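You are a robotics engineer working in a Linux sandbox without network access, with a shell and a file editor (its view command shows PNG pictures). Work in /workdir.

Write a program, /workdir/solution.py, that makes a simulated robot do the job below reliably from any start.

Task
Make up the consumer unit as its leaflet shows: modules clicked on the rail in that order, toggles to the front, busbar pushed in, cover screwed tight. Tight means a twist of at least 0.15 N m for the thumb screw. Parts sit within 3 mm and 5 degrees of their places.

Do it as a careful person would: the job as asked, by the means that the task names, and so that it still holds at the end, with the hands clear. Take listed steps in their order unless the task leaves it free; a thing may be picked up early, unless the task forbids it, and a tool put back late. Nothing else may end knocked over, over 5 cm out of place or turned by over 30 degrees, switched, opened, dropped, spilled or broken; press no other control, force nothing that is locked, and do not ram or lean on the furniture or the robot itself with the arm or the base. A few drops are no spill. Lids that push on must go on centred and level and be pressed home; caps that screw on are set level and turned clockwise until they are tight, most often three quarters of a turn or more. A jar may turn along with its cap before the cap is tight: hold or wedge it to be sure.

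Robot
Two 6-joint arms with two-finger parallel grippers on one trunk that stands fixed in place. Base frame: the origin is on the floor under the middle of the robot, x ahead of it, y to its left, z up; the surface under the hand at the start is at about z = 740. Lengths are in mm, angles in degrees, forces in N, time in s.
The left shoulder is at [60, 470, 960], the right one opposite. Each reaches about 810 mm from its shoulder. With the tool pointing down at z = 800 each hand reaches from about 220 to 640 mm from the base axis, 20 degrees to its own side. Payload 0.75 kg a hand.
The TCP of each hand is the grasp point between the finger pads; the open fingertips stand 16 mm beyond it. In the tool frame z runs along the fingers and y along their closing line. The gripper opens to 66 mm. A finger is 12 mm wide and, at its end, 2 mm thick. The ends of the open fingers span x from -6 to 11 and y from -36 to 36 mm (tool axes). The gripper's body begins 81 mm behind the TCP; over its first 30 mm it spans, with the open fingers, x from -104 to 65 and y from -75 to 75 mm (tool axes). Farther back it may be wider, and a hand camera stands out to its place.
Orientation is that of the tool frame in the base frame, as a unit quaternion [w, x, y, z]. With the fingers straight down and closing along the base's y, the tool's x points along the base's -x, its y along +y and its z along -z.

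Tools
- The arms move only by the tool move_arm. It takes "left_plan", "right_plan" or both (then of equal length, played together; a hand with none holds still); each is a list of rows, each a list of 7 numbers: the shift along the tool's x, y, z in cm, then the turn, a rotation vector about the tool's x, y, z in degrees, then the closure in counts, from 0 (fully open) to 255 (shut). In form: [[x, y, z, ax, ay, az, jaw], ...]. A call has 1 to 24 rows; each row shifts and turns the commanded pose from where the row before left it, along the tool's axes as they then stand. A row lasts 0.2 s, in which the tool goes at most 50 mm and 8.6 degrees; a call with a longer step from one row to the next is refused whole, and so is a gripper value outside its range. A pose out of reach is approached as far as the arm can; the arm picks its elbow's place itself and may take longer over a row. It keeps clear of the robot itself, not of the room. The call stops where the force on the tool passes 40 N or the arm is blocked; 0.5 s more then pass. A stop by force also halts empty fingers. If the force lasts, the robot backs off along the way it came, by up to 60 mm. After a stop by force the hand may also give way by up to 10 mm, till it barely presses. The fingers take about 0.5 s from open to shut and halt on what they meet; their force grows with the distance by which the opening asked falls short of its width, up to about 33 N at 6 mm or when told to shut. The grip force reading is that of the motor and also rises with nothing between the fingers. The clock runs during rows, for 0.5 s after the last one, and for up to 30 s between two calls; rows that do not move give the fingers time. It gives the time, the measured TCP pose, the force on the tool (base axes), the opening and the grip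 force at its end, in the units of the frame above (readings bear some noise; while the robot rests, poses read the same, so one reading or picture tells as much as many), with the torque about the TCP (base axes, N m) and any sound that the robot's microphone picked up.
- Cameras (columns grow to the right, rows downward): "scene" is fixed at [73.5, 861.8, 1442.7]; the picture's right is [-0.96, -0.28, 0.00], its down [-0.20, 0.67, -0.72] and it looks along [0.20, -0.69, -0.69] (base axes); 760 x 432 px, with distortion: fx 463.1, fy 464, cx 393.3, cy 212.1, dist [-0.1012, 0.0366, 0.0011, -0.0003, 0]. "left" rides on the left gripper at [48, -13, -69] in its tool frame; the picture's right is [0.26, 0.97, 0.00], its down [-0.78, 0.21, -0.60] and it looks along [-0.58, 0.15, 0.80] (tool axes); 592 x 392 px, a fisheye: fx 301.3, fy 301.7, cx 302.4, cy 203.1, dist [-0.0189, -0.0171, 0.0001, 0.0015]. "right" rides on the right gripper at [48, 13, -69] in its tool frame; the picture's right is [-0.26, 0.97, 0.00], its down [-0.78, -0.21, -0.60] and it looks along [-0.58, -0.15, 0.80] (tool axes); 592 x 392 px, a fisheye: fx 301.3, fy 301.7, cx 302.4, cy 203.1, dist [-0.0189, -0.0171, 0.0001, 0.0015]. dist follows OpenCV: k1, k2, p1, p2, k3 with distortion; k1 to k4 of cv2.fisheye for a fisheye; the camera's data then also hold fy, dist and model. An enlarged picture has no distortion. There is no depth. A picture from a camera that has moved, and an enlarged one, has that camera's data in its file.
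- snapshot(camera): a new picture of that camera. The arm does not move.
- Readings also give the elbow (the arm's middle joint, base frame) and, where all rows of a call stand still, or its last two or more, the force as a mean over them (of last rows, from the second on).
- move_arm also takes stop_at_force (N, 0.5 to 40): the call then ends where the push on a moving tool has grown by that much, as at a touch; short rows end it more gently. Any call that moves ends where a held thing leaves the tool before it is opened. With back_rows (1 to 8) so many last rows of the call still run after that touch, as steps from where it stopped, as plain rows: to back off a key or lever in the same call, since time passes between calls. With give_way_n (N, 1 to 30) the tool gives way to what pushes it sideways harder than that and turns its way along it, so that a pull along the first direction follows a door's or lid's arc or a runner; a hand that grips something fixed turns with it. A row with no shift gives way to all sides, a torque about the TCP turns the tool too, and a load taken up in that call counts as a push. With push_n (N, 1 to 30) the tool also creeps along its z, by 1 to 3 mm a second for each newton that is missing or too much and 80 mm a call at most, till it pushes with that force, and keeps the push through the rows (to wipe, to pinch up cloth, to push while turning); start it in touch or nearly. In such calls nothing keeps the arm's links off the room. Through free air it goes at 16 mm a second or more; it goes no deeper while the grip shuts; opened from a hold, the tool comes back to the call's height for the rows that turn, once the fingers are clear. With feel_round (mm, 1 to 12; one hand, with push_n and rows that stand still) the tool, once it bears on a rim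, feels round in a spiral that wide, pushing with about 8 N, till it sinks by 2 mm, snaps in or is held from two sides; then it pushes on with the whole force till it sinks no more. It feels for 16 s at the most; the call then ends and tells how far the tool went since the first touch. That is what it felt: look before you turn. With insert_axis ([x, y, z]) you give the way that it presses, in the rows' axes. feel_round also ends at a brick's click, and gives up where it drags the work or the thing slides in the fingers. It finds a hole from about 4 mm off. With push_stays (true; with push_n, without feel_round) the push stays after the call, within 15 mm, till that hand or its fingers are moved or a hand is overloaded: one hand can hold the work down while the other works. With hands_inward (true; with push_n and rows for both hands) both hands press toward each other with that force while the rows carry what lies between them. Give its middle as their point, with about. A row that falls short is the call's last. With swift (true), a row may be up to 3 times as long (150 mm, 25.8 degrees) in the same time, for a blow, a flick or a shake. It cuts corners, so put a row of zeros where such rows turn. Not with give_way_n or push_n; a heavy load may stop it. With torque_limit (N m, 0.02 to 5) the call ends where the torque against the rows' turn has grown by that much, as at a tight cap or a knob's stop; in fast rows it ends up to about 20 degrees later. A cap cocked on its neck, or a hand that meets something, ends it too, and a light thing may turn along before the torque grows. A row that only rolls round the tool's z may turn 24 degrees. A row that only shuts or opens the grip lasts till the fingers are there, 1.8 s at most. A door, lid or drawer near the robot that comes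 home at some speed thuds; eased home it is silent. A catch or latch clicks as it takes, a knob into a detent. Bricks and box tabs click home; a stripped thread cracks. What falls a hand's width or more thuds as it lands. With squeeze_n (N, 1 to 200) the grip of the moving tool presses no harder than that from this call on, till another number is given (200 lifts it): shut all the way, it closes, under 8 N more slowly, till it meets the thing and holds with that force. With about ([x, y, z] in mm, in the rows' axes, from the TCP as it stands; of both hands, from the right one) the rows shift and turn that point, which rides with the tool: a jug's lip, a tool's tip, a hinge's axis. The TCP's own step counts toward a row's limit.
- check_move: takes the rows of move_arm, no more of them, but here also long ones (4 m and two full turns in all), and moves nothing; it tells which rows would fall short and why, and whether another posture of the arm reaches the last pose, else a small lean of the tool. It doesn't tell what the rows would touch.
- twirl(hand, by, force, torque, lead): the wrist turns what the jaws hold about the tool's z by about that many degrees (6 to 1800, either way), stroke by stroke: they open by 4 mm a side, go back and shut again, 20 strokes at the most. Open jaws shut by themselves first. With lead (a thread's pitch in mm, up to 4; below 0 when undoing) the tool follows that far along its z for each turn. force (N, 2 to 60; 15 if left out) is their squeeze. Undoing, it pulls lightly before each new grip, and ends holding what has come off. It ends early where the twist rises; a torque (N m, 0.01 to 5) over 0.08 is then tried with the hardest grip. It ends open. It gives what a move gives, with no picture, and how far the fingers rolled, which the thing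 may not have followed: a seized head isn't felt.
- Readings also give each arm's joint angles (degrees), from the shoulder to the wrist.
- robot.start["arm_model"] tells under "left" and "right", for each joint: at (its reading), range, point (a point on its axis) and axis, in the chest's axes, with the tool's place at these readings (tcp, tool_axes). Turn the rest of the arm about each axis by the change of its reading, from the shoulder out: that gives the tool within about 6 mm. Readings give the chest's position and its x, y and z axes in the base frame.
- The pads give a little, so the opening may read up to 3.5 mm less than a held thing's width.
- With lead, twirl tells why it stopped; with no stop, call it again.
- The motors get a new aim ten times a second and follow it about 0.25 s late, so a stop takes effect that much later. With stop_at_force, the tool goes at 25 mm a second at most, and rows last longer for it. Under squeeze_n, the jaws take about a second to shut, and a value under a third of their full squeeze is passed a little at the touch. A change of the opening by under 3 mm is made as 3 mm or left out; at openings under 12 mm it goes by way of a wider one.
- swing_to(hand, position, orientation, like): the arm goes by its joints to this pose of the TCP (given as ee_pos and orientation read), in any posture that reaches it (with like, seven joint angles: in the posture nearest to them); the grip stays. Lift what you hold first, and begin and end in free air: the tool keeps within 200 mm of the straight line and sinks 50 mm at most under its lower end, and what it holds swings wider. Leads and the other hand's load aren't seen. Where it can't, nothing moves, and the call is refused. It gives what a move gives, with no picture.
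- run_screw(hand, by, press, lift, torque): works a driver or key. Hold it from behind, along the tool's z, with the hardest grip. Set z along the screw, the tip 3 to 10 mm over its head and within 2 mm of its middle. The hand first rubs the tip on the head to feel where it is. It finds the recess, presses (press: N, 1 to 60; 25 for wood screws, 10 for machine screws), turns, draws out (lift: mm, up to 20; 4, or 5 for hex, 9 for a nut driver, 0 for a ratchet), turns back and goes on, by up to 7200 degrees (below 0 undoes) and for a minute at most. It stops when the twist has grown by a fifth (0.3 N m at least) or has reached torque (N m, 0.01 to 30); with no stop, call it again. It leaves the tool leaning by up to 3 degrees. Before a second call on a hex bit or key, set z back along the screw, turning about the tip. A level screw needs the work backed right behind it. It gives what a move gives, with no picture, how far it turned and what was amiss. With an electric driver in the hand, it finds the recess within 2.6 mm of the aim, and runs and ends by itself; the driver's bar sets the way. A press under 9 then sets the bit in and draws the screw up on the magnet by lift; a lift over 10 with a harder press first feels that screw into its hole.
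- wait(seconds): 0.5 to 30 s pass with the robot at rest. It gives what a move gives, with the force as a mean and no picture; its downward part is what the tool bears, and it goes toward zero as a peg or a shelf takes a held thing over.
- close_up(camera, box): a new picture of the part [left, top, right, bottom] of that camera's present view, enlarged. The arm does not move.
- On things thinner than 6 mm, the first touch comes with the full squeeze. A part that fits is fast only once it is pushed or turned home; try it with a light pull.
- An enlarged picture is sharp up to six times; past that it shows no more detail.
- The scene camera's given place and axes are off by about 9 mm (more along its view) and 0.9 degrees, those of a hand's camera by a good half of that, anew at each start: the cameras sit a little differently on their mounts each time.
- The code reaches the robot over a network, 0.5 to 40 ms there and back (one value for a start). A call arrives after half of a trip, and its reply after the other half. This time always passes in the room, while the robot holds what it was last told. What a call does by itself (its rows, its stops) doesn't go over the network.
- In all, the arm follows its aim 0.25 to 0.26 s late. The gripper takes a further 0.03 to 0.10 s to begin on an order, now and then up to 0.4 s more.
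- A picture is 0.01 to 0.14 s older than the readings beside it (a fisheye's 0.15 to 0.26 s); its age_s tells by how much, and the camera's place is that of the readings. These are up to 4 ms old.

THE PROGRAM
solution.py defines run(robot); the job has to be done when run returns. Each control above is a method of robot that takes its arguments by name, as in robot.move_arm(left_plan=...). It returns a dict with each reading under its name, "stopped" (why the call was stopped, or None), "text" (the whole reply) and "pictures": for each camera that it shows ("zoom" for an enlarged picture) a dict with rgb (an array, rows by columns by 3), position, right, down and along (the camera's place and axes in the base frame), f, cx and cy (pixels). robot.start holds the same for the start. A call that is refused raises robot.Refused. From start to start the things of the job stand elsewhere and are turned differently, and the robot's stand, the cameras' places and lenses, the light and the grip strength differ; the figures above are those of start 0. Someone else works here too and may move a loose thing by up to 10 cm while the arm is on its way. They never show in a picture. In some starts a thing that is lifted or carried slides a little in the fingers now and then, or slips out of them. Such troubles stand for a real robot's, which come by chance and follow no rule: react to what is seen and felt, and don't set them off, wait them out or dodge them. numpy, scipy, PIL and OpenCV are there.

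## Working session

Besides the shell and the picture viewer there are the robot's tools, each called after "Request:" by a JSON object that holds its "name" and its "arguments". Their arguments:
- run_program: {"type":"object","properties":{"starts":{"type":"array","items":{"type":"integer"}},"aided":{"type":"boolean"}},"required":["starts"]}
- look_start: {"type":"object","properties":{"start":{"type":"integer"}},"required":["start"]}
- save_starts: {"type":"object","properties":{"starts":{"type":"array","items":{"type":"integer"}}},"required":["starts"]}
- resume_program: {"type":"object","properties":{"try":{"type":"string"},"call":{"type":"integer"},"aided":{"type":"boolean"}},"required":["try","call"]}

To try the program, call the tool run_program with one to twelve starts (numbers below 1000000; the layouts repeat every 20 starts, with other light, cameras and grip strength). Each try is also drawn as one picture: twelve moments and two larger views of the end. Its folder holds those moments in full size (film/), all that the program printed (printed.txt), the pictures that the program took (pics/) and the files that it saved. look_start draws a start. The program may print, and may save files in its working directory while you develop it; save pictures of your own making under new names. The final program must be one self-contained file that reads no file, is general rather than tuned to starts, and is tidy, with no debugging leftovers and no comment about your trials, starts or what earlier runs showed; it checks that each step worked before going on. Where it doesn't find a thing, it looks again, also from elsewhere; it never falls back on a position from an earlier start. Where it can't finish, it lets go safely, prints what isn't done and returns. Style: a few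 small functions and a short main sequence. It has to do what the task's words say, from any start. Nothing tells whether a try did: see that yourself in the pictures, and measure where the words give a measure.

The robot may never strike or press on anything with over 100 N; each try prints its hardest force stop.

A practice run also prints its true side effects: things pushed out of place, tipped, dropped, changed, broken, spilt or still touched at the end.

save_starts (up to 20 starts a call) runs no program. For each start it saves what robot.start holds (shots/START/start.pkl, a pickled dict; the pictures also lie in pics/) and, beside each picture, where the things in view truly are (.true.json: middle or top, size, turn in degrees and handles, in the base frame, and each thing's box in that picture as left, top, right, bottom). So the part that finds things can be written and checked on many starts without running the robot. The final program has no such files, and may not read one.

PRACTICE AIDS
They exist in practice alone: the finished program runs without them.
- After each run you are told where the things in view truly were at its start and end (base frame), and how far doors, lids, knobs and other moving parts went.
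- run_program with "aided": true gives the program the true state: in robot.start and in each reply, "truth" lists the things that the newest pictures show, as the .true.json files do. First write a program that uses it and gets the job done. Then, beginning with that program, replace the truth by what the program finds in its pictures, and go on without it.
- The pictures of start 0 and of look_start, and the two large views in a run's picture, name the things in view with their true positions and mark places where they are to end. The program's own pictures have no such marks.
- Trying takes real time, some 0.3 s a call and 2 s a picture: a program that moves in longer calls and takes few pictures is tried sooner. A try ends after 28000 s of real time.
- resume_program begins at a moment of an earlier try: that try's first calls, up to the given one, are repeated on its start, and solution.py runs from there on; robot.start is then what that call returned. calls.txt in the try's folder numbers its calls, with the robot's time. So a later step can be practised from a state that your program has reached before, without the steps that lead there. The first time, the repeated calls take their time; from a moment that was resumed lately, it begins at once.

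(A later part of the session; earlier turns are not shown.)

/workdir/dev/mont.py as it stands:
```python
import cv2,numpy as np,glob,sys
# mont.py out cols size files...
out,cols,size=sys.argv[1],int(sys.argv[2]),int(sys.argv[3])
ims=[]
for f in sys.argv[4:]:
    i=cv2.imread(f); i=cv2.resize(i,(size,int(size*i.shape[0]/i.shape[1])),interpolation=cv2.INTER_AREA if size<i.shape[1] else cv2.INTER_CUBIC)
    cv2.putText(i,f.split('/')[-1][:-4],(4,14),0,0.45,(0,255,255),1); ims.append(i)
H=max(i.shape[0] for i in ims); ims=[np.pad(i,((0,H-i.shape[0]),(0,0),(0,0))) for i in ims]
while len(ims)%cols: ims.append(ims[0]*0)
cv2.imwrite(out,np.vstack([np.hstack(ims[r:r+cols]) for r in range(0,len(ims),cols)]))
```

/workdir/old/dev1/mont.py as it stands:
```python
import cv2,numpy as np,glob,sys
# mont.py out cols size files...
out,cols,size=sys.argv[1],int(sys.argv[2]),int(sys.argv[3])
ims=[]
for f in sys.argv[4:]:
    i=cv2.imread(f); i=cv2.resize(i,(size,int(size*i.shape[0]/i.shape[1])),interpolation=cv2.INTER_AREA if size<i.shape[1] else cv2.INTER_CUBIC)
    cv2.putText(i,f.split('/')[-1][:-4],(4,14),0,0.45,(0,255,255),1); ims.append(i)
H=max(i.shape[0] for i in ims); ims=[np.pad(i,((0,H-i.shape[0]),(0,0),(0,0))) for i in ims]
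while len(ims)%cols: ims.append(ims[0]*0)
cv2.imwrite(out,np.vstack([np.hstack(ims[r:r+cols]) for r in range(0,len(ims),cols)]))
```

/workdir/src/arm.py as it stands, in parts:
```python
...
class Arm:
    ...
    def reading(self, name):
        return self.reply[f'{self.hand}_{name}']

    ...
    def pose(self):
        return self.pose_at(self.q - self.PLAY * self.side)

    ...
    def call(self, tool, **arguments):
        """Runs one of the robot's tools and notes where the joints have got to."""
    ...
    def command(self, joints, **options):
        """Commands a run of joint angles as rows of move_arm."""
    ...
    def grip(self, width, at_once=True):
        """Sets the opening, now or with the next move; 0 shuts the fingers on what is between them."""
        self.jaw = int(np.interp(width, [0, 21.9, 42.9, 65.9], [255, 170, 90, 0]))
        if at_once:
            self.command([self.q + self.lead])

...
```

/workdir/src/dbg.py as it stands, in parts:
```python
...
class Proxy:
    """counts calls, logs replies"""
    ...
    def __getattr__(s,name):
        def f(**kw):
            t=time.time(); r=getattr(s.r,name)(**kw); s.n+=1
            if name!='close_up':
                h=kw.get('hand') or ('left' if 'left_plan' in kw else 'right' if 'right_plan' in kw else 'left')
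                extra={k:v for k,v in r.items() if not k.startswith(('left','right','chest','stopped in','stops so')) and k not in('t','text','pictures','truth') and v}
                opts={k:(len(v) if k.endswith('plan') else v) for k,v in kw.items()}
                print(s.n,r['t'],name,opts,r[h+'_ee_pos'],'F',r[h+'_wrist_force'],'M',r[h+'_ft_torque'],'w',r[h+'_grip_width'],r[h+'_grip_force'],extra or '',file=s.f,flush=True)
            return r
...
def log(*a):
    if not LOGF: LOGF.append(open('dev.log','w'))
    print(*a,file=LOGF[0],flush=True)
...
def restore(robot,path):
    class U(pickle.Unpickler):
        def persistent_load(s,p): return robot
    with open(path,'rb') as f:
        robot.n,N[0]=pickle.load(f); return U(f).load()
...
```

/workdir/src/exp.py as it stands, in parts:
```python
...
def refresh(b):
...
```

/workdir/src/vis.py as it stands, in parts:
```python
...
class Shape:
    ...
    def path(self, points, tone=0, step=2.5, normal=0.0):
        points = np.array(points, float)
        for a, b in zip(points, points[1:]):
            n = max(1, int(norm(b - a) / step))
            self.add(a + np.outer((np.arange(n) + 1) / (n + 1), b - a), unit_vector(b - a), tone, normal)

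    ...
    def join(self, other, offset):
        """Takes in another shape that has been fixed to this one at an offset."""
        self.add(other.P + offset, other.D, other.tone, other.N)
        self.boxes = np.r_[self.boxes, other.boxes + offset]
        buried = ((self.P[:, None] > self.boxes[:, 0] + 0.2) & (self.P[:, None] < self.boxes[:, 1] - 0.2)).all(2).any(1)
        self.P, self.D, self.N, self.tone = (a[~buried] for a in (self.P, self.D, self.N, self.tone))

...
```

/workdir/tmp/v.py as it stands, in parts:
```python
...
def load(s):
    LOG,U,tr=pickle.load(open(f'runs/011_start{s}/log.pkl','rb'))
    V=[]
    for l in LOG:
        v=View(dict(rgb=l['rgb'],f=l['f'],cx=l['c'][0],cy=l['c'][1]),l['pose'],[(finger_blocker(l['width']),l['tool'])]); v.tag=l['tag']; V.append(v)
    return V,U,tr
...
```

```bash
cd /workdir; grep -E "^roll [0-9]|^screw|^off|^hole|^miss" runs/025_start19/dev.log | awk '/^miss/{m=$0;next}{print $0 "  " m; m=""}' | cut -c1-190; cd runs/025_start19; python3 ../../dev/mont.py ../../tmp/m0.png 4 400 $(ls ov/*screw* ov/*hole* | sed -n '1,2p;5,9p;$p')
```

```text
off [-1.44 -1.76 43.49  0.55  0.28 -0.01] [5.9, -7.9, -2.0]   
hole 0.48512562848052393 [-0.9   0.08 -0.    0.    0.    0.  ] 164  
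off [ 1.17  0.05 14.38  0.56 -0.32 -0.28] [-0.3, -1.0, 5.5]   
off [-0.53 -0.22  4.94 -0.46 -0.48  0.12] [-2.4, 2.2, 2.2]   
off [ 0.21  0.97  1.35 -0.41 -0.32  0.21] [0.6, 1.0, 6.1]   
off [-1.98 -0.35 -1.28  0.54 -0.98 -0.31] [-2.1, 8.3, 9.2]   
off [-1.75 -0.53 -1.07  0.53 -1.31 -0.11] [3.0, -0.2, 1.0]   
roll 210 -> 209.2 q6 -108 tz -0.091 [2.7, -3.3, -1.0] 21.8 14.2 None  636.0  miss [1.38 0.35 0.12 0.14 0.   2.93]
screw [-0.46  2.6  -1.48 -0.2  -1.99  0.42] tool [-0.17  0.13  9.39]  
roll 210 -> 209.8 q6 -108 tz -0.119 [-0.7, -1.2, 1.0] 21.8 14.1 None  646.8  miss [-1.6   0.38  0.09 -0.4  -0.2   2.69]
roll 210 -> 209.0 q6 -108 tz -0.082 [0.4, -2.1, 0.4] 21.9 13.9 None  656.3  miss [-0.32  0.79  0.04  0.54  0.04  2.47]
roll 210 -> 209.3 q6 -108 tz 0.009 [1.1, -2.5, -2.0] 21.8 14.1 None  665.9  miss [ 0.71  1.01 -0.14  0.19  0.15  2.8 ]
roll 210 -> 208.6 q6 -106 tz -0.049 [2.8, -2.6, -2.3] 21.8 13.7 None  674.1  miss [-0.96  0.13 -0.08 -0.03  0.1   1.74]
screw [-0.59  2.22 -3.9  -1.13 -1.2   0.43] tool [-1.11 -0.23 11.49]  
roll 210 -> 209.1 q6 -107 tz -0.080 [0.1, 3.2, -3.3] 21.8 12.7 None  685.8  miss [-1.93  2.35 -0.93  0.35  0.39  2.64]
roll 210 -> 208.9 q6 -105 tz -0.109 [-1.1, 2.7, -0.4] 21.9 13.2 None  695.2  miss [-0.19 -0.27  0.29  0.35 -0.33  2.06]
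roll 210 -> 208.9 q6 -105 tz -0.087 [0.2, 2.0, -0.1] 21.8 13.2 None  704.0  miss [ 0.26 -1.11  0.38  0.15 -0.47  1.38]
roll 210 -> 208.9 q6 -107 tz -0.165 [-6.9, -2.2, 0.3] 21.8 13.7 None  713.6  miss [-0.23 -1.44  0.25  0.04 -0.38  1.74]
screw [-0.66  2.41 -5.94 -1.1  -1.02  0.69] tool [-0.6   2.03 13.68]  
roll 210 -> 209.5 q6 -108 tz 0.040 [1.6, 0.8, -3.6] 21.9 12.9 None  723.0  miss [0.18 1.61 0.15 0.3  0.12 2.66]
roll 210 -> 171.6 q6 -70 tz 0.304 [1.1, -2.3, 0.6] 21.9 14.1 stopped in row 8 (left hand): the torque grew by the amount asked; the commanded pose is now the measured one  733.4  miss [-2.45
roll 2 -> 0.7 q6 -69 tz -0.184 [-1.7, 3.0, 1.0] 21.4 28.8 None  735.7  
roll 2 -> 1.0 q6 -70 tz -0.174 [1.6, -3.2, 1.7] 21.4 28.7 None  736.8  
roll 2 -> 1.8 q6 -72 tz -0.222 [-0.4, -1.8, 1.8] 21.4 28.6 None  737.9  
roll 2 -> 1.4 q6 -73 tz -0.292 [-5.1, 6.1, -0.5] 21.4 28.6 None  739.0  
roll 2 -> 1.3 q6 -75 tz -0.177 [-2.5, 1.5, 1.0] 21.4 28.9 None  740.2  
roll 2 -> 1.6 q6 -76 tz -0.225 [-3.7, 1.4, 1.2] 21.4 28.4 None  741.3  
roll 2 -> 1.4 q6 -78 tz -0.229 [-2.9, 1.9, 1.5] 21.4 28.9 None  742.4  
roll 2 -> 1.7 q6 -79 tz -0.253 [-2.5, 2.6, 5.1] 21.4 29.1 None  743.5  
roll 2 -> 1.2 q6 -81 tz -0.223 [-3.7, 2.1, 5.6] 21.4 29.1 None  744.6  
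roll 2 -> 1.6 q6 -82 tz -0.281 [-3.1, 1.6, 5.0] 21.4 29.2 None  745.8  
roll 2 -> 1.4 q6 -84 tz -0.289 [-2.6, 1.7, 5.5] 21.3 28.0 None  746.9  
roll 2 -> 1.5 q6 -85 tz -0.244 [-3.3, 1.0, 0.9] 21.3 28.4 None  748.0  
roll 2 -> 1.4 q6 -86 tz -0.287 [-2.4, -2.1, 2.3] 21.4 28.0 None  749.1  
roll 2 -> 1.7 q6 -88 tz -0.294 [-2.8, -0.5, 1.8] 21.4 28.8 None  750.2  
roll 2 -> 1.4 q6 -90 tz -0.275 [-5.3, 1.3, 0.4] 21.4 28.6 None  751.3  
roll 2 -> 0.9 q6 -90 tz -0.405 [-0.4, -3.5, 3.9] 21.6 29.3 None  752.5  
screw [-1.33  1.79 -6.71 -0.96 -1.03  0.37]  
off [ 3.47  2.2  39.38  0.02 -0.57 -0.37] [9.3, -4.8, -2.4]   
hole 0.5494211894530475 [-0.79  0.55 -0.    0.   -0.    0.  ] 187  
off [-1.3  -0.1  13.3  -0.23 -0.19 -0.02] [0.7, -2.3, 7.7]   
off [-0.63 -0.15  4.44 -0.17  0.63  0.66] [0.5, 1.1, 7.4]   
off [-0.78 -2.17  0.67 -0.32  0.79 -0.19] [0.1, -1.2, 7.1]   
off [-0.9  -1.73 -0.64  0.63  0.28 -0.31] [-7.0, 1.2, 28.3]   
off [-0.48 -2.04 -0.25  0.26  0.24 -0.16] [1.3, 1.0, 4.4]   
roll 210 -> 208.8 q6 -106 tz 0.060 [2.3, 2.2, -10.6] 21.8 13.6 None  794.7  miss [ 1.37 -0.71  0.71  0.09  0.38  2.29]
screw [-0.84  1.7  -1.52 -1.34  0.42 -0.25] tool [ 0.52  0.91 11.19]  
roll 210 -> 199.2 q6 -96 tz 0.009 [5.8, -1.7, -6.5] 21.8 13.6 None  804.8  miss [ 1.68 -0.38  2.    0.03  0.33  2.88]
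roll 210 -> 209.6 q6 -112 tz -0.042 [1.3, -0.6, -6.1] 21.8 13.7 None  814.9  miss [ 2.03 -0.77  2.36 -0.21 -0.09 -3.4 ]
roll 210 -> 209.5 q6 -106 tz -0.012 [-1.8, -0.7, -3.6] 21.9 13.6 None  825.4  miss [ 1.29  0.22  2.47 -0.03  0.08  3.93]
roll 210 -> 208.8 q6 -106 tz -0.095 [-2.9, 2.3, 7.2] 21.9 13.4 None  836.3  miss [ 1.93  0.62  3.6  -0.16 -0.12  3.51]
screw [-0.73  1.77 -3.62 -1.46 -0.25 -0.28] tool [ 3.09  0.61 15.8 ]  
roll 210 -> 207.9 q6 -104 tz -0.045 [0.8, 1.7, 0.0] 21.8 13.2 None  846.2  miss [ 4.39  0.15  4.32 -0.34 -0.86  3.91]
roll 210 -> 209.7 q6 -106 tz -0.013 [-7.8, -1.3, 0.8] 21.8 14.9 None  856.7  miss [ 3.6  -0.43  4.57 -0.52 -0.71  3.51]
roll 210 -> 208.0 q6 -105 tz -0.063 [-1.7, 5.1, 0.2] 21.9 14.4 None  867.3  miss [ 3.83 -0.81  4.51 -0.34 -0.97  2.88]
roll 210 -> 209.7 q6 -106 tz 0.029 [0.4, 3.2, -3.3] 21.8 14.2 None  877.5  miss [ 3.92 -1.45  4.46 -0.47 -1.2   3.12]
screw [-1.76  1.64 -6.02 -1.45 -0.07 -0.07] tool [ 2.52  0.26 18.62]  
roll 210 -> 208.9 q6 -107 tz 0.010 [-2.1, 1.1, -0.8] 21.8 13.1 None  889.1  miss [ 3.63 -1.13  4.73 -0.5  -0.94  1.89]
roll 210 -> 208.9 q6 -106 tz -0.173 [-0.5, -3.5, -0.4] 22.1 13.9 None  899.2  miss [ 2.11 -0.03  4.55 -0.46 -0.53  2.37]
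roll 210 -> 135.4 q6 -31 tz 0.048 [1.2, 0.4, -0.9] 21.8 13.7 stopped in row 8 (left hand): the torque grew by the amount asked; the commanded pose is now the measured one  909.4  miss [ 2.63
roll 2 -> 0.9 q6 -31 tz -0.194 [-1.9, 1.6, 2.7] 21.3 29.0 None  911.7  
roll 2 -> 0.6 q6 -32 tz -0.242 [-3.1, 1.8, 2.5] 21.3 28.6 None  912.8  
roll 2 -> 1.2 q6 -33 tz -0.201 [-1.1, 0.1, -0.5] 21.3 28.7 None  913.9  
roll 2 -> 1.5 q6 -35 tz -0.292 [-1.2, 0.0, 0.7] 21.4 28.7 None  915.0  
roll 2 -> 1.9 q6 -37 tz -0.292 [-0.7, 0.5, 0.9] 21.4 29.1 None  916.1  
roll 2 -> 1.2 q6 -38 tz -0.272 [-1.3, -0.9, -0.3] 21.4 29.0 None  917.3  
roll 2 -> 1.4 q6 -39 tz -0.295 [-1.2, 1.1, 0.9] 21.4 28.7 None  918.4  
roll 2 -> 2.2 q6 -41 tz -0.182 [-2.1, 0.3, 0.8] 21.4 29.2 None  919.5  
roll 2 -> 1.4 q6 -43 tz -0.235 [-2.4, 1.4, 2.6] 21.4 28.8 None  920.6  
roll 2 -> 1.2 q6 -44 tz -0.243 [-2.0, 2.7, 0.2] 21.4 29.1 None  921.7  
roll 2 -> 2.5 q6 -46 tz -0.142 [1.1, -0.3, 0.0] 21.4 28.9 None  922.9  
roll 2 -> 1.0 q6 -47 tz -0.141 [-3.9, -0.5, 0.7] 21.3 28.5 None  924.0  
roll 2 -> 1.7 q6 -49 tz -0.170 [-8.6, 3.6, 6.0] 21.4 29.8 None  925.1  
roll 2 -> 1.8 q6 -51 tz -0.092 [-3.7, -0.2, 6.3] 21.4 29.1 None  926.2  
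roll 2 -> 0.6 q6 -51 tz -0.273 [-1.4, -0.1, 6.0] 21.4 29.1 None  927.3  
roll 2 -> 1.8 q6 -53 tz -0.151 [-7.0, 0.2, 3.2] 21.4 29.0 None  928.4  
roll 2 -> 1.4 q6 -55 tz -0.251 [-2.2, 0.6, 3.1] 21.4 29.5 None  929.5  
roll 2 -> 1.1 q6 -56 tz -0.300 [-8.4, 2.8, 4.4] 21.4 28.8 None  930.6  
roll 2 -> 0.9 q6 -57 tz -0.291 [-4.6, 3.3, 3.3] 21.4 29.3 None  931.8  
roll 2 -> 1.9 q6 -58 tz -0.300 [-2.2, 0.4, 3.1] 21.4 28.9 None  932.9  
screw [-2.16  1.48 -7.2  -0.63 -0.83 -0.12]  
```

```bash
cd /workdir; grep -n -E "^[0-9]+ 72[0-9]\." runs/025_start19/calls.log | cut -c1-120
```

```text
75:451 720.7 move_arm {'left_plan': 1, 'squeeze_n': 15} [215.1, 241.2, 833.5] F [2.3, -3.5, -0.7] M [0.22, 0.27, 0.02] w
76:452 723.0 move_arm {'left_plan': 9, 'torque_limit': 0.12} [216.9, 242.7, 833.1] F [1.6, 0.8, -3.6] M [0.13, -0.08, -0
77:453 724.1 move_arm {'left_plan': 1} [216.2, 242.1, 833.1] F [1.8, -0.1, -3.6] M [-0.17, -0.15, -0.03] w 33.9 0.0 
78:454 726.4 move_arm {'left_plan': 9} [214.8, 241.9, 833.4] F [4.7, -6.0, -1.3] M [0.26, 0.18, 0.0] w 33.9 0.1 
79:455 727.4 move_arm {'left_plan': 2} [215.7, 242.4, 833.1] F [-5.3, 5.8, 2.2] M [0.24, 0.24, 0.02] w 33.9 0.1 
80:456 728.3 move_arm {'left_plan': 2} [219.2, 240.2, 833.8] F [-6.4, 6.3, 2.6] M [0.31, 0.2, -0.07] w 33.9 0.0 
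81:457 729.2 move_arm {'left_plan': 2} [220.0, 238.6, 834.0] F [2.5, -2.9, 2.4] M [0.33, 0.18, -0.06] w 34.1 1.0 
```

View /workdir/tmp/m0.png

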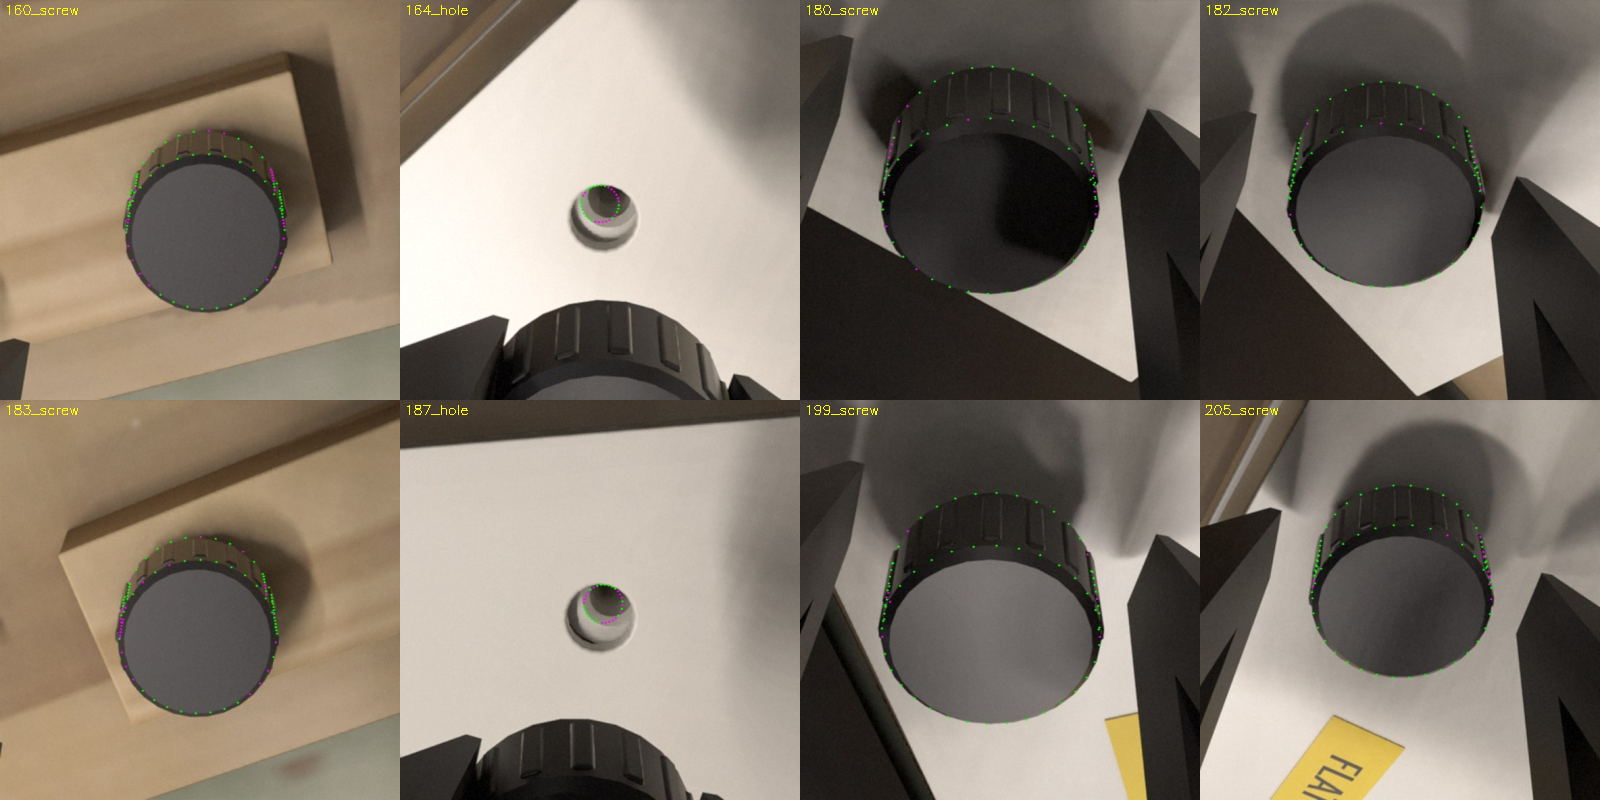

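```bash
cd /workdir; cat > solution.py <<'EOF'
import sys; sys.path.insert(0,'/workdir/src')
from exp import *
def run(robot):
    robot=Proxy(robot); b=refresh(restore(robot,'/workdir/runs/025_start19/ck_screw1.pkl'))
    L=b.left; L.call('wait',seconds=.5); L.lead=np.zeros(6); L.jaw=125
    def yaw():
        r=robot.snapshot(camera='left'); return [(t['yaw'],t['centre']) for t in r['truth'] if t['name']=='thumb screw' and t['centre'][0]<300]
    def roll(by,step=24,rest=0,**o):
        n=int(abs(by)/step)+1; q=L.q[5]
        L.call('move_arm',left_plan=[[0,0,0,0,0,by/n,L.jaw]]*n+[[0,0,0,0,0,0,L.jaw]]*rest,**o); L.lead[5]-=by
        if L.reply['stopped']: L.lead=np.zeros(6)
        log('roll %.0f -> %.1f'%(by,q-L.q[5]),'q6 %.1f lead %.2f'%(L.q[5],L.lead[5]),'tz %.3f'%(np.array(L.reading('ft_torque'))@L.pose[:3,2]),L.width,L.reading('grip_force'),L.reply['stopped'],L.sounds,yaw())
        return L.reply['stopped']
    roll(-210); log(L.reply.keys())
    L.jaw=255; L.command([L.q+L.lead],squeeze_n=200)
    for i in range(22):
        roll(10,step=5.1,rest=2)
    L.grip(34); roll(-120)
    L.call('twirl',hand='left',by=90,torque=0.2,lead=.7); log({k:v for k,v in L.reply.items() if not k.startswith(('right','chest','pict','text','truth'))},yaw())
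EOF
```

```text
(no output)
```

Request:
{"name": "resume_program", "arguments": {"try": "025_start19", "call": 453, "aided": true}}

```text
start 19: the program crashed; ended at 728 s after 3 calls; force stops 0; side effects: none; picture: runs/026_start19/film.png
truly, at the start (base frame, mm): consumer unit middle [292.0, 330.0, 779.0], turned -90.0 degrees; comb busbar middle [442.0, 360.0, 756.0], turned -90.0 degrees; unit cover middle [301.0, 615.0, 778.0], turned -90.0 degrees; red main switch middle [398.0, 140.0, 785.0], turned -90.0 degrees; black trip switch middle [263.0, 90.0, 785.0], turned -90.0 degrees; blue breaker middle [399.0, 30.0, 785.0], turned -90.0 degrees; yellow breaker middle [399.0, -65.0, 785.0], turned -90.0 degrees; blue breaker middle [264.0, -20.0, 785.0], turned -90.0 degrees; green breaker middle [398.0, 80.0, 785.0], turned -90.0 degrees; yellow breaker middle [263.0, 150.0, 785.0], turned -90.0 degrees; green breaker middle [264.0, 30.0, 785.0], turned -90.0 degrees; blank module middle [399.0, -20.0, 781.0], turned -90.0 degrees; thumb screw middle [438.0, 255.0, 765.0], turned -90.0 degrees; thumb screw middle [438.0, 202.0, 765.0], turned -90.0 degrees; consumer unit kit board middle [322.0, 330.0, 751.0], turned -90.0 degrees; consumer unit leaflet middle [650.0, 337.0, 873.0], turned -99.0 degrees
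truly, at the end (base frame, mm): consumer unit middle [292.0, 331.0, 779.0], turned -90.0 degrees; unit cover middle [293.0, 329.0, 800.0], turned -90.0 degrees; red main switch middle [307.0, 412.0, 799.0], turned -90.0 degrees; black trip switch middle [307.0, 376.0, 799.0], turned -90.0 degrees; blue breaker middle [307.0, 313.0, 799.0], turned -90.0 degrees; yellow breaker middle [307.0, 277.0, 799.0], turned -90.0 degrees; blue breaker middle [307.0, 349.0, 799.0], turned -90.0 degrees; green breaker middle [307.0, 259.0, 799.0], turned -90.0 degrees; yellow breaker middle [307.0, 331.0, 799.0], turned -90.0 degrees; green breaker middle [307.0, 295.0, 799.0], turned -90.0 degrees; blank module middle [306.0, 241.0, 795.0], turned -90.0 degrees; thumb screw middle [220.0, 246.0, 815.0], turned -45.0 degrees; thumb screw middle [438.0, 203.0, 765.0], turned -90.0 degrees; consumer unit kit board middle [322.0, 330.0, 751.0], turned -90.0 degrees; consumer unit leaflet middle [650.0, 337.0, 873.0], turned -99.0 degrees
Traceback (most recent call last):
  File "solution.py", line 14, in run
    roll(-210); log(L.reply.keys())
    ~~~~^^^^^^
  File "solution.py", line 12, in roll
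    log('roll %.0f -> %.1f'%(by,q-L.q[5]),'q6 %.1f lead %.2f'%(L.q[5],L.lead[5]),'tz %.3f'%(np.array(L.reading('ft_torque'))@L.pose[:3,2]),L.width,L.reading('grip_force'),L.reply['stopped'],L.sounds,yaw())
                                                                                                                                                                                                       ~~~^^
  File "solution.py", line 7, in yaw
    r=robot.snapshot(camera='left'); return [(t['yaw'],t['centre']) for t in r['truth'] if t['name']=='thumb screw' and t['centre'][0]<300]
  File "/workdir/src/dbg.py", line 32, in f
    print(s.n,r['t'],name,opts,r[h+'_ee_pos'],'F',r[h+'_wrist_force'],'M',r[h+'_ft_torque'],'w',r[h+'_grip_width'],r[h+'_grip_force'],extra or '',file=s.f,flush=True)
              ~^^^^^
KeyError: 't'
```

```bash
cd /workdir; sed -i "s/if name!='close_up':/if name not in('close_up','snapshot','check_move'):/" src/dbg.py
```

```text
(no output)
```

Request:
{"name": "resume_program", "arguments": {"try": "025_start19", "call": 453, "aided": true}}

```text
start 19: the program ran to its end; ended at 770 s after 53 calls; force stops 0; side effects: none; picture: runs/027_start19/film.png
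truly, at the start (base frame, mm): consumer unit middle [292.0, 330.0, 779.0], turned -90.0 degrees; comb busbar middle [442.0, 360.0, 756.0], turned -90.0 degrees; unit cover middle [301.0, 615.0, 778.0], turned -90.0 degrees; red main switch middle [398.0, 140.0, 785.0], turned -90.0 degrees; black trip switch middle [263.0, 90.0, 785.0], turned -90.0 degrees; blue breaker middle [399.0, 30.0, 785.0], turned -90.0 degrees; yellow breaker middle [399.0, -65.0, 785.0], turned -90.0 degrees; blue breaker middle [264.0, -20.0, 785.0], turned -90.0 degrees; green breaker middle [398.0, 80.0, 785.0], turned -90.0 degrees; yellow breaker middle [263.0, 150.0, 785.0], turned -90.0 degrees; green breaker middle [264.0, 30.0, 785.0], turned -90.0 degrees; blank module middle [399.0, -20.0, 781.0], turned -90.0 degrees; thumb screw middle [438.0, 255.0, 765.0], turned -90.0 degrees; thumb screw middle [438.0, 202.0, 765.0], turned -90.0 degrees; consumer unit kit board middle [322.0, 330.0, 751.0], turned -90.0 degrees; consumer unit leaflet middle [650.0, 337.0, 873.0], turned -99.0 degrees
truly, at the end (base frame, mm): consumer unit middle [291.0, 331.0, 779.0], turned -90.0 degrees; unit cover middle [293.0, 328.0, 800.0], turned -91.0 degrees; red main switch middle [307.0, 412.0, 799.0], turned -90.0 degrees; black trip switch middle [307.0, 376.0, 799.0], turned -90.0 degrees; blue breaker middle [306.0, 313.0, 799.0], turned -90.0 degrees; yellow breaker middle [306.0, 277.0, 799.0], turned -90.0 degrees; blue breaker middle [306.0, 349.0, 799.0], turned -90.0 degrees; green breaker middle [306.0, 259.0, 799.0], turned -90.0 degrees; yellow breaker middle [306.0, 331.0, 799.0], turned -90.0 degrees; green breaker middle [306.0, 295.0, 799.0], turned -90.0 degrees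; blank module middle [306.0, 240.0, 795.0], turned -90.0 degrees; thumb screw middle [219.0, 246.0, 814.0], turned -171.0 degrees; thumb screw middle [438.0, 202.0, 765.0], turned -90.0 degrees; consumer unit kit board middle [322.0, 330.0, 751.0], turned -90.0 degrees; consumer unit leaflet middle [650.0, 337.0, 873.0], turned -99.0 degrees
```

```bash
cd /workdir; cut -c1-600 runs/027_start19/dev.log
```

```text
roll -210 -> -209.4 q6 101.2 lead 0.57 tz -0.101 33.9 0.1 None  [(-45.0, [220.0, 246.0, 815.0])]
dict_keys(['stopped', 'text', 't', 'left_ee_pos', 'left_orientation', 'left_wrist_force', 'left_ft_torque', 'left_grip_width', 'left_grip_force', 'left_joint angles', 'left_elbow', 'right_ee_pos', 'right_orientation', 'right_wrist_force', 'right_ft_torque', 'right_grip_width', 'right_grip_force', 'right_joint angles', 'right_elbow', "left joints allow a turn about the tool's z of", 'chest position', 'chest axes', 'truth', 'pictures'])
roll 10 -> 9.9 q6 92.3 lead -0.49 tz -0.040 21.4 30.3 None  [(-54.0, [219.0, 246.0, 815.0])]
roll 10 -> 10.5 q6 81.8 lead -0.02 tz -0.020 21.4 29.7 None  [(-65.0, [219.0, 246.0, 815.0])]
roll 10 -> 9.5 q6 72.3 lead -0.54 tz -0.030 21.4 30.1 None  [(-74.0, [219.0, 246.0, 815.0])]
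roll 10 -> 10.2 q6 62.1 lead -0.29 tz -0.010 21.3 29.8 None  [(-84.0, [219.0, 246.0, 815.0])]
roll 10 -> 10.3 q6 51.8 lead 0.02 tz -0.000 21.3 29.9 None  [(-95.0, [219.0, 246.0, 815.0])]
roll 10 -> 9.8 q6 42.0 lead -0.23 tz -0.040 21.3 30.4 None  [(-104.0, [219.0, 246.0, 815.0])]
roll 10 -> 9.8 q6 32.3 lead -0.47 tz -0.030 21.3 30.0 None  [(-114.0, [219.0, 246.0, 815.0])]
roll 10 -> 9.9 q6 22.3 lead -0.54 tz -0.050 21.3 30.2 None  [(-124.0, [219.0, 246.0, 814.0])]
roll 10 -> 9.8 q6 12.5 lead -0.73 tz -0.100 21.3 30.0 None  [(-134.0, [219.0, 246.0, 814.0])]
roll 10 -> 10.3 q6 2.2 lead -0.38 tz -0.011 21.3 29.9 None  [(-144.0, [219.0, 246.0, 814.0])]
roll 10 -> 9.8 q6 -7.6 lead -0.58 tz -0.161 21.3 30.0 None  [(-154.0, [219.0, 246.0, 814.0])]
roll 10 -> 9.0 q6 -16.7 lead -1.54 tz -0.320 21.3 30.3 None  [(-163.0, [219.0, 246.0, 814.0])]
roll 10 -> 10.4 q6 -27.1 lead -1.17 tz -0.289 21.4 30.0 None  [(-164.0, [219.0, 246.0, 814.0])]
roll 10 -> 9.7 q6 -36.8 lead -1.43 tz -0.340 21.4 30.0 None  [(-165.0, [219.0, 246.0, 814.0])]
roll 10 -> 10.4 q6 -47.2 lead -1.04 tz -0.349 21.4 29.8 None  [(-166.0, [219.0, 246.0, 814.0])]
roll 10 -> 9.9 q6 -57.0 lead -1.19 tz -0.290 21.4 30.4 None  [(-167.0, [219.0, 246.0, 814.0])]
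roll 10 -> 9.5 q6 -66.5 lead -1.69 tz -0.430 21.4 29.9 None  [(-167.0, [219.0, 246.0, 814.0])]
roll 10 -> 10.8 q6 -77.3 lead -0.91 tz -0.140 21.3 29.3 None  [(-168.0, [219.0, 246.0, 814.0])]
roll 10 -> 9.2 q6 -86.5 lead -1.67 tz -0.331 21.4 30.0 None  [(-168.0, [219.0, 246.0, 814.0])]
roll 10 -> 10.7 q6 -97.3 lead -0.95 tz -0.248 21.4 29.4 None  [(-169.0, [219.0, 246.0, 814.0])]
roll 10 -> 9.8 q6 -107.1 lead -1.15 tz -0.343 21.4 30.2 None  [(-169.0, [219.0, 246.0, 814.0])]
roll 10 -> 9.8 q6 -116.9 lead -1.37 tz -0.289 21.4 29.6 None  [(-170.0, [219.0, 246.0, 814.0])]
roll -120 -> -118.8 q6 0.9 lead 0.85 tz -0.009 34.6 0.1 None  [(-170.0, [219.0, 246.0, 814.0])]
{'stopped': None, 't': 769.7, 'left_ee_pos': [215.2, 241.7, 833.4], 'left_orientation': [0.018, 0.944, 0.33, -0.007], 'left_wrist_force': [3.3, -3.1, 0.8], 'left_mean force': [2.45, -2.65, 0.5], 'left_ft_torque': [0.26, 0.23, 0.1], 'left_grip_width': 34.9, 'left_grip_force': 0.0, 'left_joint angles': [54.9, 2.2, 0.0, 136.3, 2.0, 39.8, -88.2], 'left_elbow': [101.0, 411.8, 1258.0], 'fingers rolled': 90.0, 'strokes': 2} [(-171.0, [219.0, 246.0, 814.0])]
```

```bash
cd /workdir
nproc; free -g | head -2; python3 - <<'EOF'
import json,numpy as np,pickle
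for s in range(20):
    th={}
    j=json.load(open(f'shots/{s}/pics/000_scene.true.json'))['things']
    B=[t for t in j if 'board' in t['name']][0]; a=np.radians(B['yaw']); R=np.array([[np.cos(a),np.sin(a)],[-np.sin(a),np.cos(a)]])
    print(s,B['centre'][:2],B['yaw'],' '.join('%s(%d,%d%s)'%(t['name'].split()[0][:3] if t['name'].split()[0] not in('consumer','unit') else t['name'].split()[-1][:4],*(R@(np.array(t['centre'][:2])-B['centre'][:2])),(' y%d'%(t['yaw']-B['yaw']) if abs(t['yaw']-B['yaw'])>2 else '')+(' t%d z%d'%(t['tilt'],t['foot_top_z'][0]) if t['tilt'] else '')) for t in j if t is not B))
EOF
cat tmp/v.py; ls runs/011_start9 runs/011_start9/pics | head -70 | tr '\n' ' '; cat runs/011_start9/solution.py
```

```text
2
               total        used        free      shared  buff/cache   available
Mem:               3           0           3           0           0           3
0 [333.0, 163.0] -91.0 unit(0,-29) com(-30,119) cove(-284,-20) red(189,76) bla(241,-58) blu(299,76) yel(394,76) blu(351,-57) gre(249,76) yel(181,-58) gre(301,-58) bla(349,77) thu(74,115) thu(126,140 y-33 t90 z749) leaf(47,316)
1 [391.0, 275.0] -90.0 unit(0,-30) com(-60,130) cove(-285,-18) red(190,73) bla(409,-80 y-24 t90 z749) blu(300,73) yel(395,72) blu(350,-62) gre(250,73) yel(180,-61) gre(300,-61) bla(350,72) thu(76,114) thu(129,113) leaf(5,284 y5)
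2 [366.0, 180.0] -89.0 unit(0,-29) com(-28,120) cove(-285,-18) red(190,73) bla(239,-61) blu(300,72) yel(395,72) blu(349,-62) gre(250,73) yel(179,-61) gre(299,-62) bla(350,72) thu(76,114) thu(129,113)
3 [344.0, 319.0] -90.0 unit(2,-11) com(-30,119) cove(-285,-21) red(190,75) bla(240,-59) blu(300,75) yel(395,76) blu(350,-59) gre(250,75) yel(180,-59) gre(300,-59) bla(350,75) thu(74,115) thu(127,114) leaf(-63,278)
4 [328.0, 174.0] -88.0 unit(0,-30) com(-28,120) cove(-284,-19) red(190,74) bla(240,-61) blu(300,73) yel(395,73) blu(350,-61) gre(250,74) yel(180,-60) gre(300,-61) bla(350,73) thu(76,114) thu(129,114) leaf(-42,293)
5 [377.0, 166.0] -89.0 unit(0,-29) com(-29,120) cove(-285,-19) red(190,74) bla(239,-61) blu(300,73) yel(395,73) blu(349,-61) gre(250,73) yel(179,-61) gre(299,-61) bla(350,73) thu(75,114) thu(128,114) leaf(-32,319 y10)
6 [328.0, 120.0] -90.0 unit(0,-30) com(-29,120) cove(-285,-19) red(406,-11 y25 t90 z749) bla(240,-60) blu(300,74) yel(395,74) blu(350,-60) gre(250,74) yel(180,-60) gre(300,-60) bla(350,74) thu(75,115) thu(128,114) leaf(84,312 y6)
7 [379.0, 154.0] -88.0 unit(0,-30) com(-28,120) cove(-284,-18) red(190,73) bla(414,-9 y10 t90 z749) blu(300,73) yel(395,72) blu(350,-62) gre(250,73) yel(179,-61) gre(300,-61) bla(350,72) thu(76,114) thu(129,114) leaf(108,306 y-6)
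8 [375.0, 295.0] -90.0 unit(0,-30) com(-29,120) cove(-285,-19) red(190,75) bla(240,-59) blu(300,75) yel(395,75) blu(350,-59) gre(250,75) yel(180,-59) gre(300,-59) bla(350,75) thu(75,115) thu(128,114) leaf(19,304 y8)
9 [428.0, 267.0] -92.0 unit(0,-30) com(-37,99 y9) cove(-285,-18) red(321,152 y90 t75 z740) bla(190,91) blu(300,73) yel(395,72) blu(349,-61) gre(250,73) yel(180,-60) gre(299,-61) bla(350,73) thu(75,114) thu(128,114)
10 [364.0, 139.0] -90.0 unit(0,-30) com(-54,120 y22) cove(-285,-17) red(191,73) bla(412,-78 y-12 t90 z749) blu(301,73) yel(396,72) blu(350,-61) gre(251,73) yel(180,-61) gre(300,-61) bla(351,73) thu(76,115) thu(129,114) leaf(0,291)
11 [334.0, 169.0] -90.0 unit(0,-30) com(-51,107 y178) cove(-300,13) red(190,73) bla(239,-62) blu(300,72) yel(395,72) blu(349,-62) gre(250,72) yel(179,-61) gre(299,-62) bla(350,72) thu(75,114) thu(128,113) leaf(-116,289)
12 [369.0, 244.0] -90.0 unit(0,-30) com(-28,120) cove(-285,-17) red(191,73) bla(240,-61) blu(301,73) yel(396,72) blu(350,-61) gre(251,73) yel(180,-61) gre(300,-61) bla(351,73) thu(76,115) thu(129,114) leaf(-85,288 y4)
13 [333.0, 268.0] -92.0 unit(0,-30) com(-30,120) cove(-282,10 y168) red(428,-21 t79 z740) bla(240,-58) blu(300,76) yel(395,76) blu(350,-58) gre(250,75) yel(180,-59) gre(300,-58) bla(350,76) thu(75,115) thu(128,115) leaf(-10,294)
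14 [386.0, 166.0] -89.0 unit(0,-30) com(-30,119) cove(-285,-21) red(189,75) bla(240,-59) blu(299,75) yel(394,76) blu(350,-59) gre(249,75) yel(179,-59) gre(300,-59) bla(349,75) thu(74,114) thu(159,115 y259 t90 z749) leaf(90,312)
15 [330.0, 360.0] -90.0 unit(0,-30) com(-30,120) cove(-285,-21) red(189,75) bla(240,-58) blu(299,76) yel(394,77) blu(350,-58) gre(249,76) yel(180,-59) gre(300,-58) bla(349,76) thu(74,115) thu(127,115) leaf(121,295 y4)
16 [320.0, 117.0] -89.0 unit(0,-29) com(-30,119) cove(-285,-21) red(189,74) bla(239,-60) blu(299,75) yel(394,76) blu(350,-59) gre(249,75) yel(179,-60) gre(300,-59) bla(349,75) thu(74,114) thu(127,114) leaf(65,315 y-9)
17 [390.0, 234.0] -90.0 unit(0,-30) com(-29,120) cove(-285,-20) red(190,74) bla(240,-60) blu(300,74) yel(395,75) blu(350,-59) gre(250,74) yel(180,-60) gre(300,-60) bla(350,75) thu(75,115) thu(128,114) leaf(-22,316 y-10)
18 [367.0, 132.0] -91.0 unit(0,-29) com(-55,118 y160) cove(-284,-19) red(190,76) bla(241,-58) blu(300,76) yel(394,76) blu(351,-58) gre(250,76) yel(181,-58) gre(301,-58) bla(350,76) thu(74,115) thu(127,116) leaf(-42,306 y6)
19 [322.0, 330.0] -90.0 unit(0,-30) com(-29,120) cove(-285,-20) red(190,75) bla(240,-59) blu(300,76) yel(395,76) blu(350,-58) gre(250,75) yel(180,-59) gre(300,-58) bla(350,76) thu(75,116) thu(128,115) leaf(-6,328 y-9)
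import sys; sys.path.insert(0,'/workdir/src')
from dbg import *
def load(s):
    LOG,U,tr=pickle.load(open(f'runs/011_start{s}/log.pkl','rb'))
    V=[]
    for l in LOG:
        v=View(dict(rgb=l['rgb'],f=l['f'],cx=l['c'][0],cy=l['c'][1]),l['pose'],[(finger_blocker(l['width']),l['tool'])]); v.tag=l['tag']; V.append(v)
    return V,U,tr
def rect(v,B,z,x0,x1,y0,y1,k):
    X,Y=np.meshgrid(np.arange(x0,x1,1/k),np.arange(y1,y0,-1/k)); uv=v.project(apply(B,np.stack([X,Y,X*0+z],-1)))
    return cv2.remap(v.rgb[:,:,::-1],uv.astype(np.float32),None,cv2.INTER_CUBIC)
if __name__=='__main__':
    ims=[]
    for s in 16,2:
        V,U,tr=load(s); B=U@shift(0,30,0)
        for v in [v for v in V if v.tag=='mod'][:2]:
            im=rect(v,B,10,30,440,-160,160,1.8)
            for x in range(50,440,50): cv2.line(im,(int((x-30)*1.8),0),(int((x-30)*1.8),12),(0,255,255)); cv2.putText(im,str(x),(int((x-30)*1.8),24),0,.4,(0,255,255))
            for y in range(-150,160,50): cv2.line(im,(0,int((160-y)*1.8)),(12,int((160-y)*1.8)),(0,255,255)); cv2.putText(im,str(y),(14,int((160-y)*1.8)),0,.4,(0,255,255))
            ims.append(im)
    cv2.imwrite('tmp/a.png',np.vstack([np.hstack(ims[:2]),np.hstack(ims[2:])]))
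runs/011_start9: calls.txt film film.png log.pkl ov pics printed.txt solution.py  runs/011_start9/pics: 000_left.json 000_left.png 000_right.json 000_right.png 000_scene.json 000_scene.png 003_zoom.json 003_zoom.png 006_zoom.json 006_zoom.png 008_zoom.json 008_zoom.png 010_zoom.json 010_zoom.png 012_zoom.json 012_zoom.png 014_zoom.json 014_zoom.png 017_zoom.json 017_zoom.png 019_zoom.json 019_zoom.png 022_zoom.json 022_zoom.png 024_zoom.json 024_zoom.png 027_zoom.json 027_zoom.png 031_zoom.json 031_zoom.png 033_zoom.json 033_zoom.png 063_zoom.json 063_zoom.png 065_zoom.json 065_zoom.png 068_zoom.json 068_zoom.png import sys; sys.path.insert(0,'/workdir/src')
from dbg import *
from calib import *
LOG=[]
def keep(tag,a,v): LOG.append(dict(tag=tag,hand=a.hand,pose=v.pose,tool=a.pose,width=a.width,rgb=v.rgb,f=v.f,c=v.centre,q=a.q,side=a.side,mount=a.mount))
def calibrate(a,U,known):
    S=unit_shape(); seen=[]
    corners=[(x,y,20) for x in(-135,135) for y in (-105,105)]
    for k,T in enumerate(viewpoints(a,U[:3,3])):
        a.go(T,rest=1); v=a.look(apply(U,corners),25 if k<2 else 10); keep('cal',a,v)
        G,sc=best_fit([(v,S)],U,(12,12,8,2,2,3),tries=20 if k<2 else 5)
        show(v,[(S,G)],'cal'); print(a.hand,k,a.q.round(0),'score %.2f'%sc,gap(U,G))
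        if sc>.6:
            seen.append((a.q-a.PLAY*a.side,inv(a.pose)@G)); U2,m=solve_offsets(a,seen,U,known)
            if not known: U=U2
    print(a.hand,'offsets',a.offset,'flange',gap(np.eye(4),a.flange),'worst %.1f'%m,'unit',pv(U))
    return U
def run(robot):
    L,R=Arm(robot,'left'),Arm(robot,'right')
    U0=truth(robot,'consumer unit')
    R.go(down([280,-380,1050],0))
    L.go(down([300,230,1000],0,25),rest=1); keep('leaf',L,L.picture([140,0,470,260]))
    L.go(down([300,240,1070],0,-20),rest=1); keep('over',L,L.picture([100,0,500,392]))
    for a in L,R:
        sc=measure_fingers(a); print(a.hand,'fingers %.2f'%sc,gap(a.read_mount,a.mount))
    U=calibrate(L,U0,False); print('true',pv(U0))
    L.go(aimed(L,apply(U,[-285,0,330]),apply(U,[-285,0,0]),0),rest=1); keep('cover',L,L.picture([110,0,490,340]))
    L.go(aimed(L,apply(U,[30,40,250]),apply(U,[30,150,0]),0),rest=1); keep('back',L,L.picture([110,0,490,320]))
    E=[]
    rng=np.random.default_rng(2)
    for k in range(4):
        T=down(apply(U,[rng.uniform(-90,90),15,110]),90); L.go(shift(0,0,40)@T,T); e=[gap(T,L.pose)]
        for i in range(4): L.go(T); e.append(gap(T,L.pose))
        E.append(e)
    print('settle\n',np.abs(E).mean(0),'\n',np.array(E)[0])
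    L.go(down([280,520,1050],0))
    calibrate(R,U,True)
    for u in 230,370:
        tg=apply(U,[u,35,0])
        for dy in range(0,200,20):
            T=aimed(R,tg+[-dy*.5,-dy,320],tg,60)
            if R.reaches(T): break
        R.go(T,rest=1); keep('mod',R,R.picture([110,0,490,340]))
    pickle.dump((LOG,U,robot.start['truth']),open('log.pkl','wb')); print('t',R.reply['t'])
```

```bash
cd /workdir; cat > tmp/t.py <<'EOF'
from v import *
ims=[]
for s in 9,13,10,14:
    V,U,tr=load(s); print(s,[v.tag for v in V])
    for v in V:
        if v.tag in('mod','back','over'): ims.append(cv2.resize(v.rgb[:,:,::-1],(480,480),interpolation=cv2.INTER_AREA))
cv2.imwrite('tmp/a.png',np.vstack([np.hstack(ims[i:i+4]) for i in range(0,16,4)]))
EOF
python3 tmp/t.py
```

```text
9 ['leaf', 'over', 'cal', 'cal', 'cal', 'cal', 'cal', 'cover', 'back', 'cal', 'mod', 'mod']
13 ['leaf', 'over', 'cal', 'cal', 'cal', 'cal', 'cal', 'cover', 'back', 'cal', 'cal', 'cal', 'cal', 'cal', 'mod', 'mod']
10 ['leaf', 'over', 'cal', 'cal', 'cal', 'cal', 'cal', 'cover', 'back', 'cal', 'cal', 'cal', 'cal', 'cal', 'mod', 'mod']
14 ['leaf', 'over', 'cal', 'cal', 'cal', 'cal', 'cal', 'cover', 'back', 'cal', 'cal', 'cal', 'cal', 'cal', 'mod', 'mod']
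```

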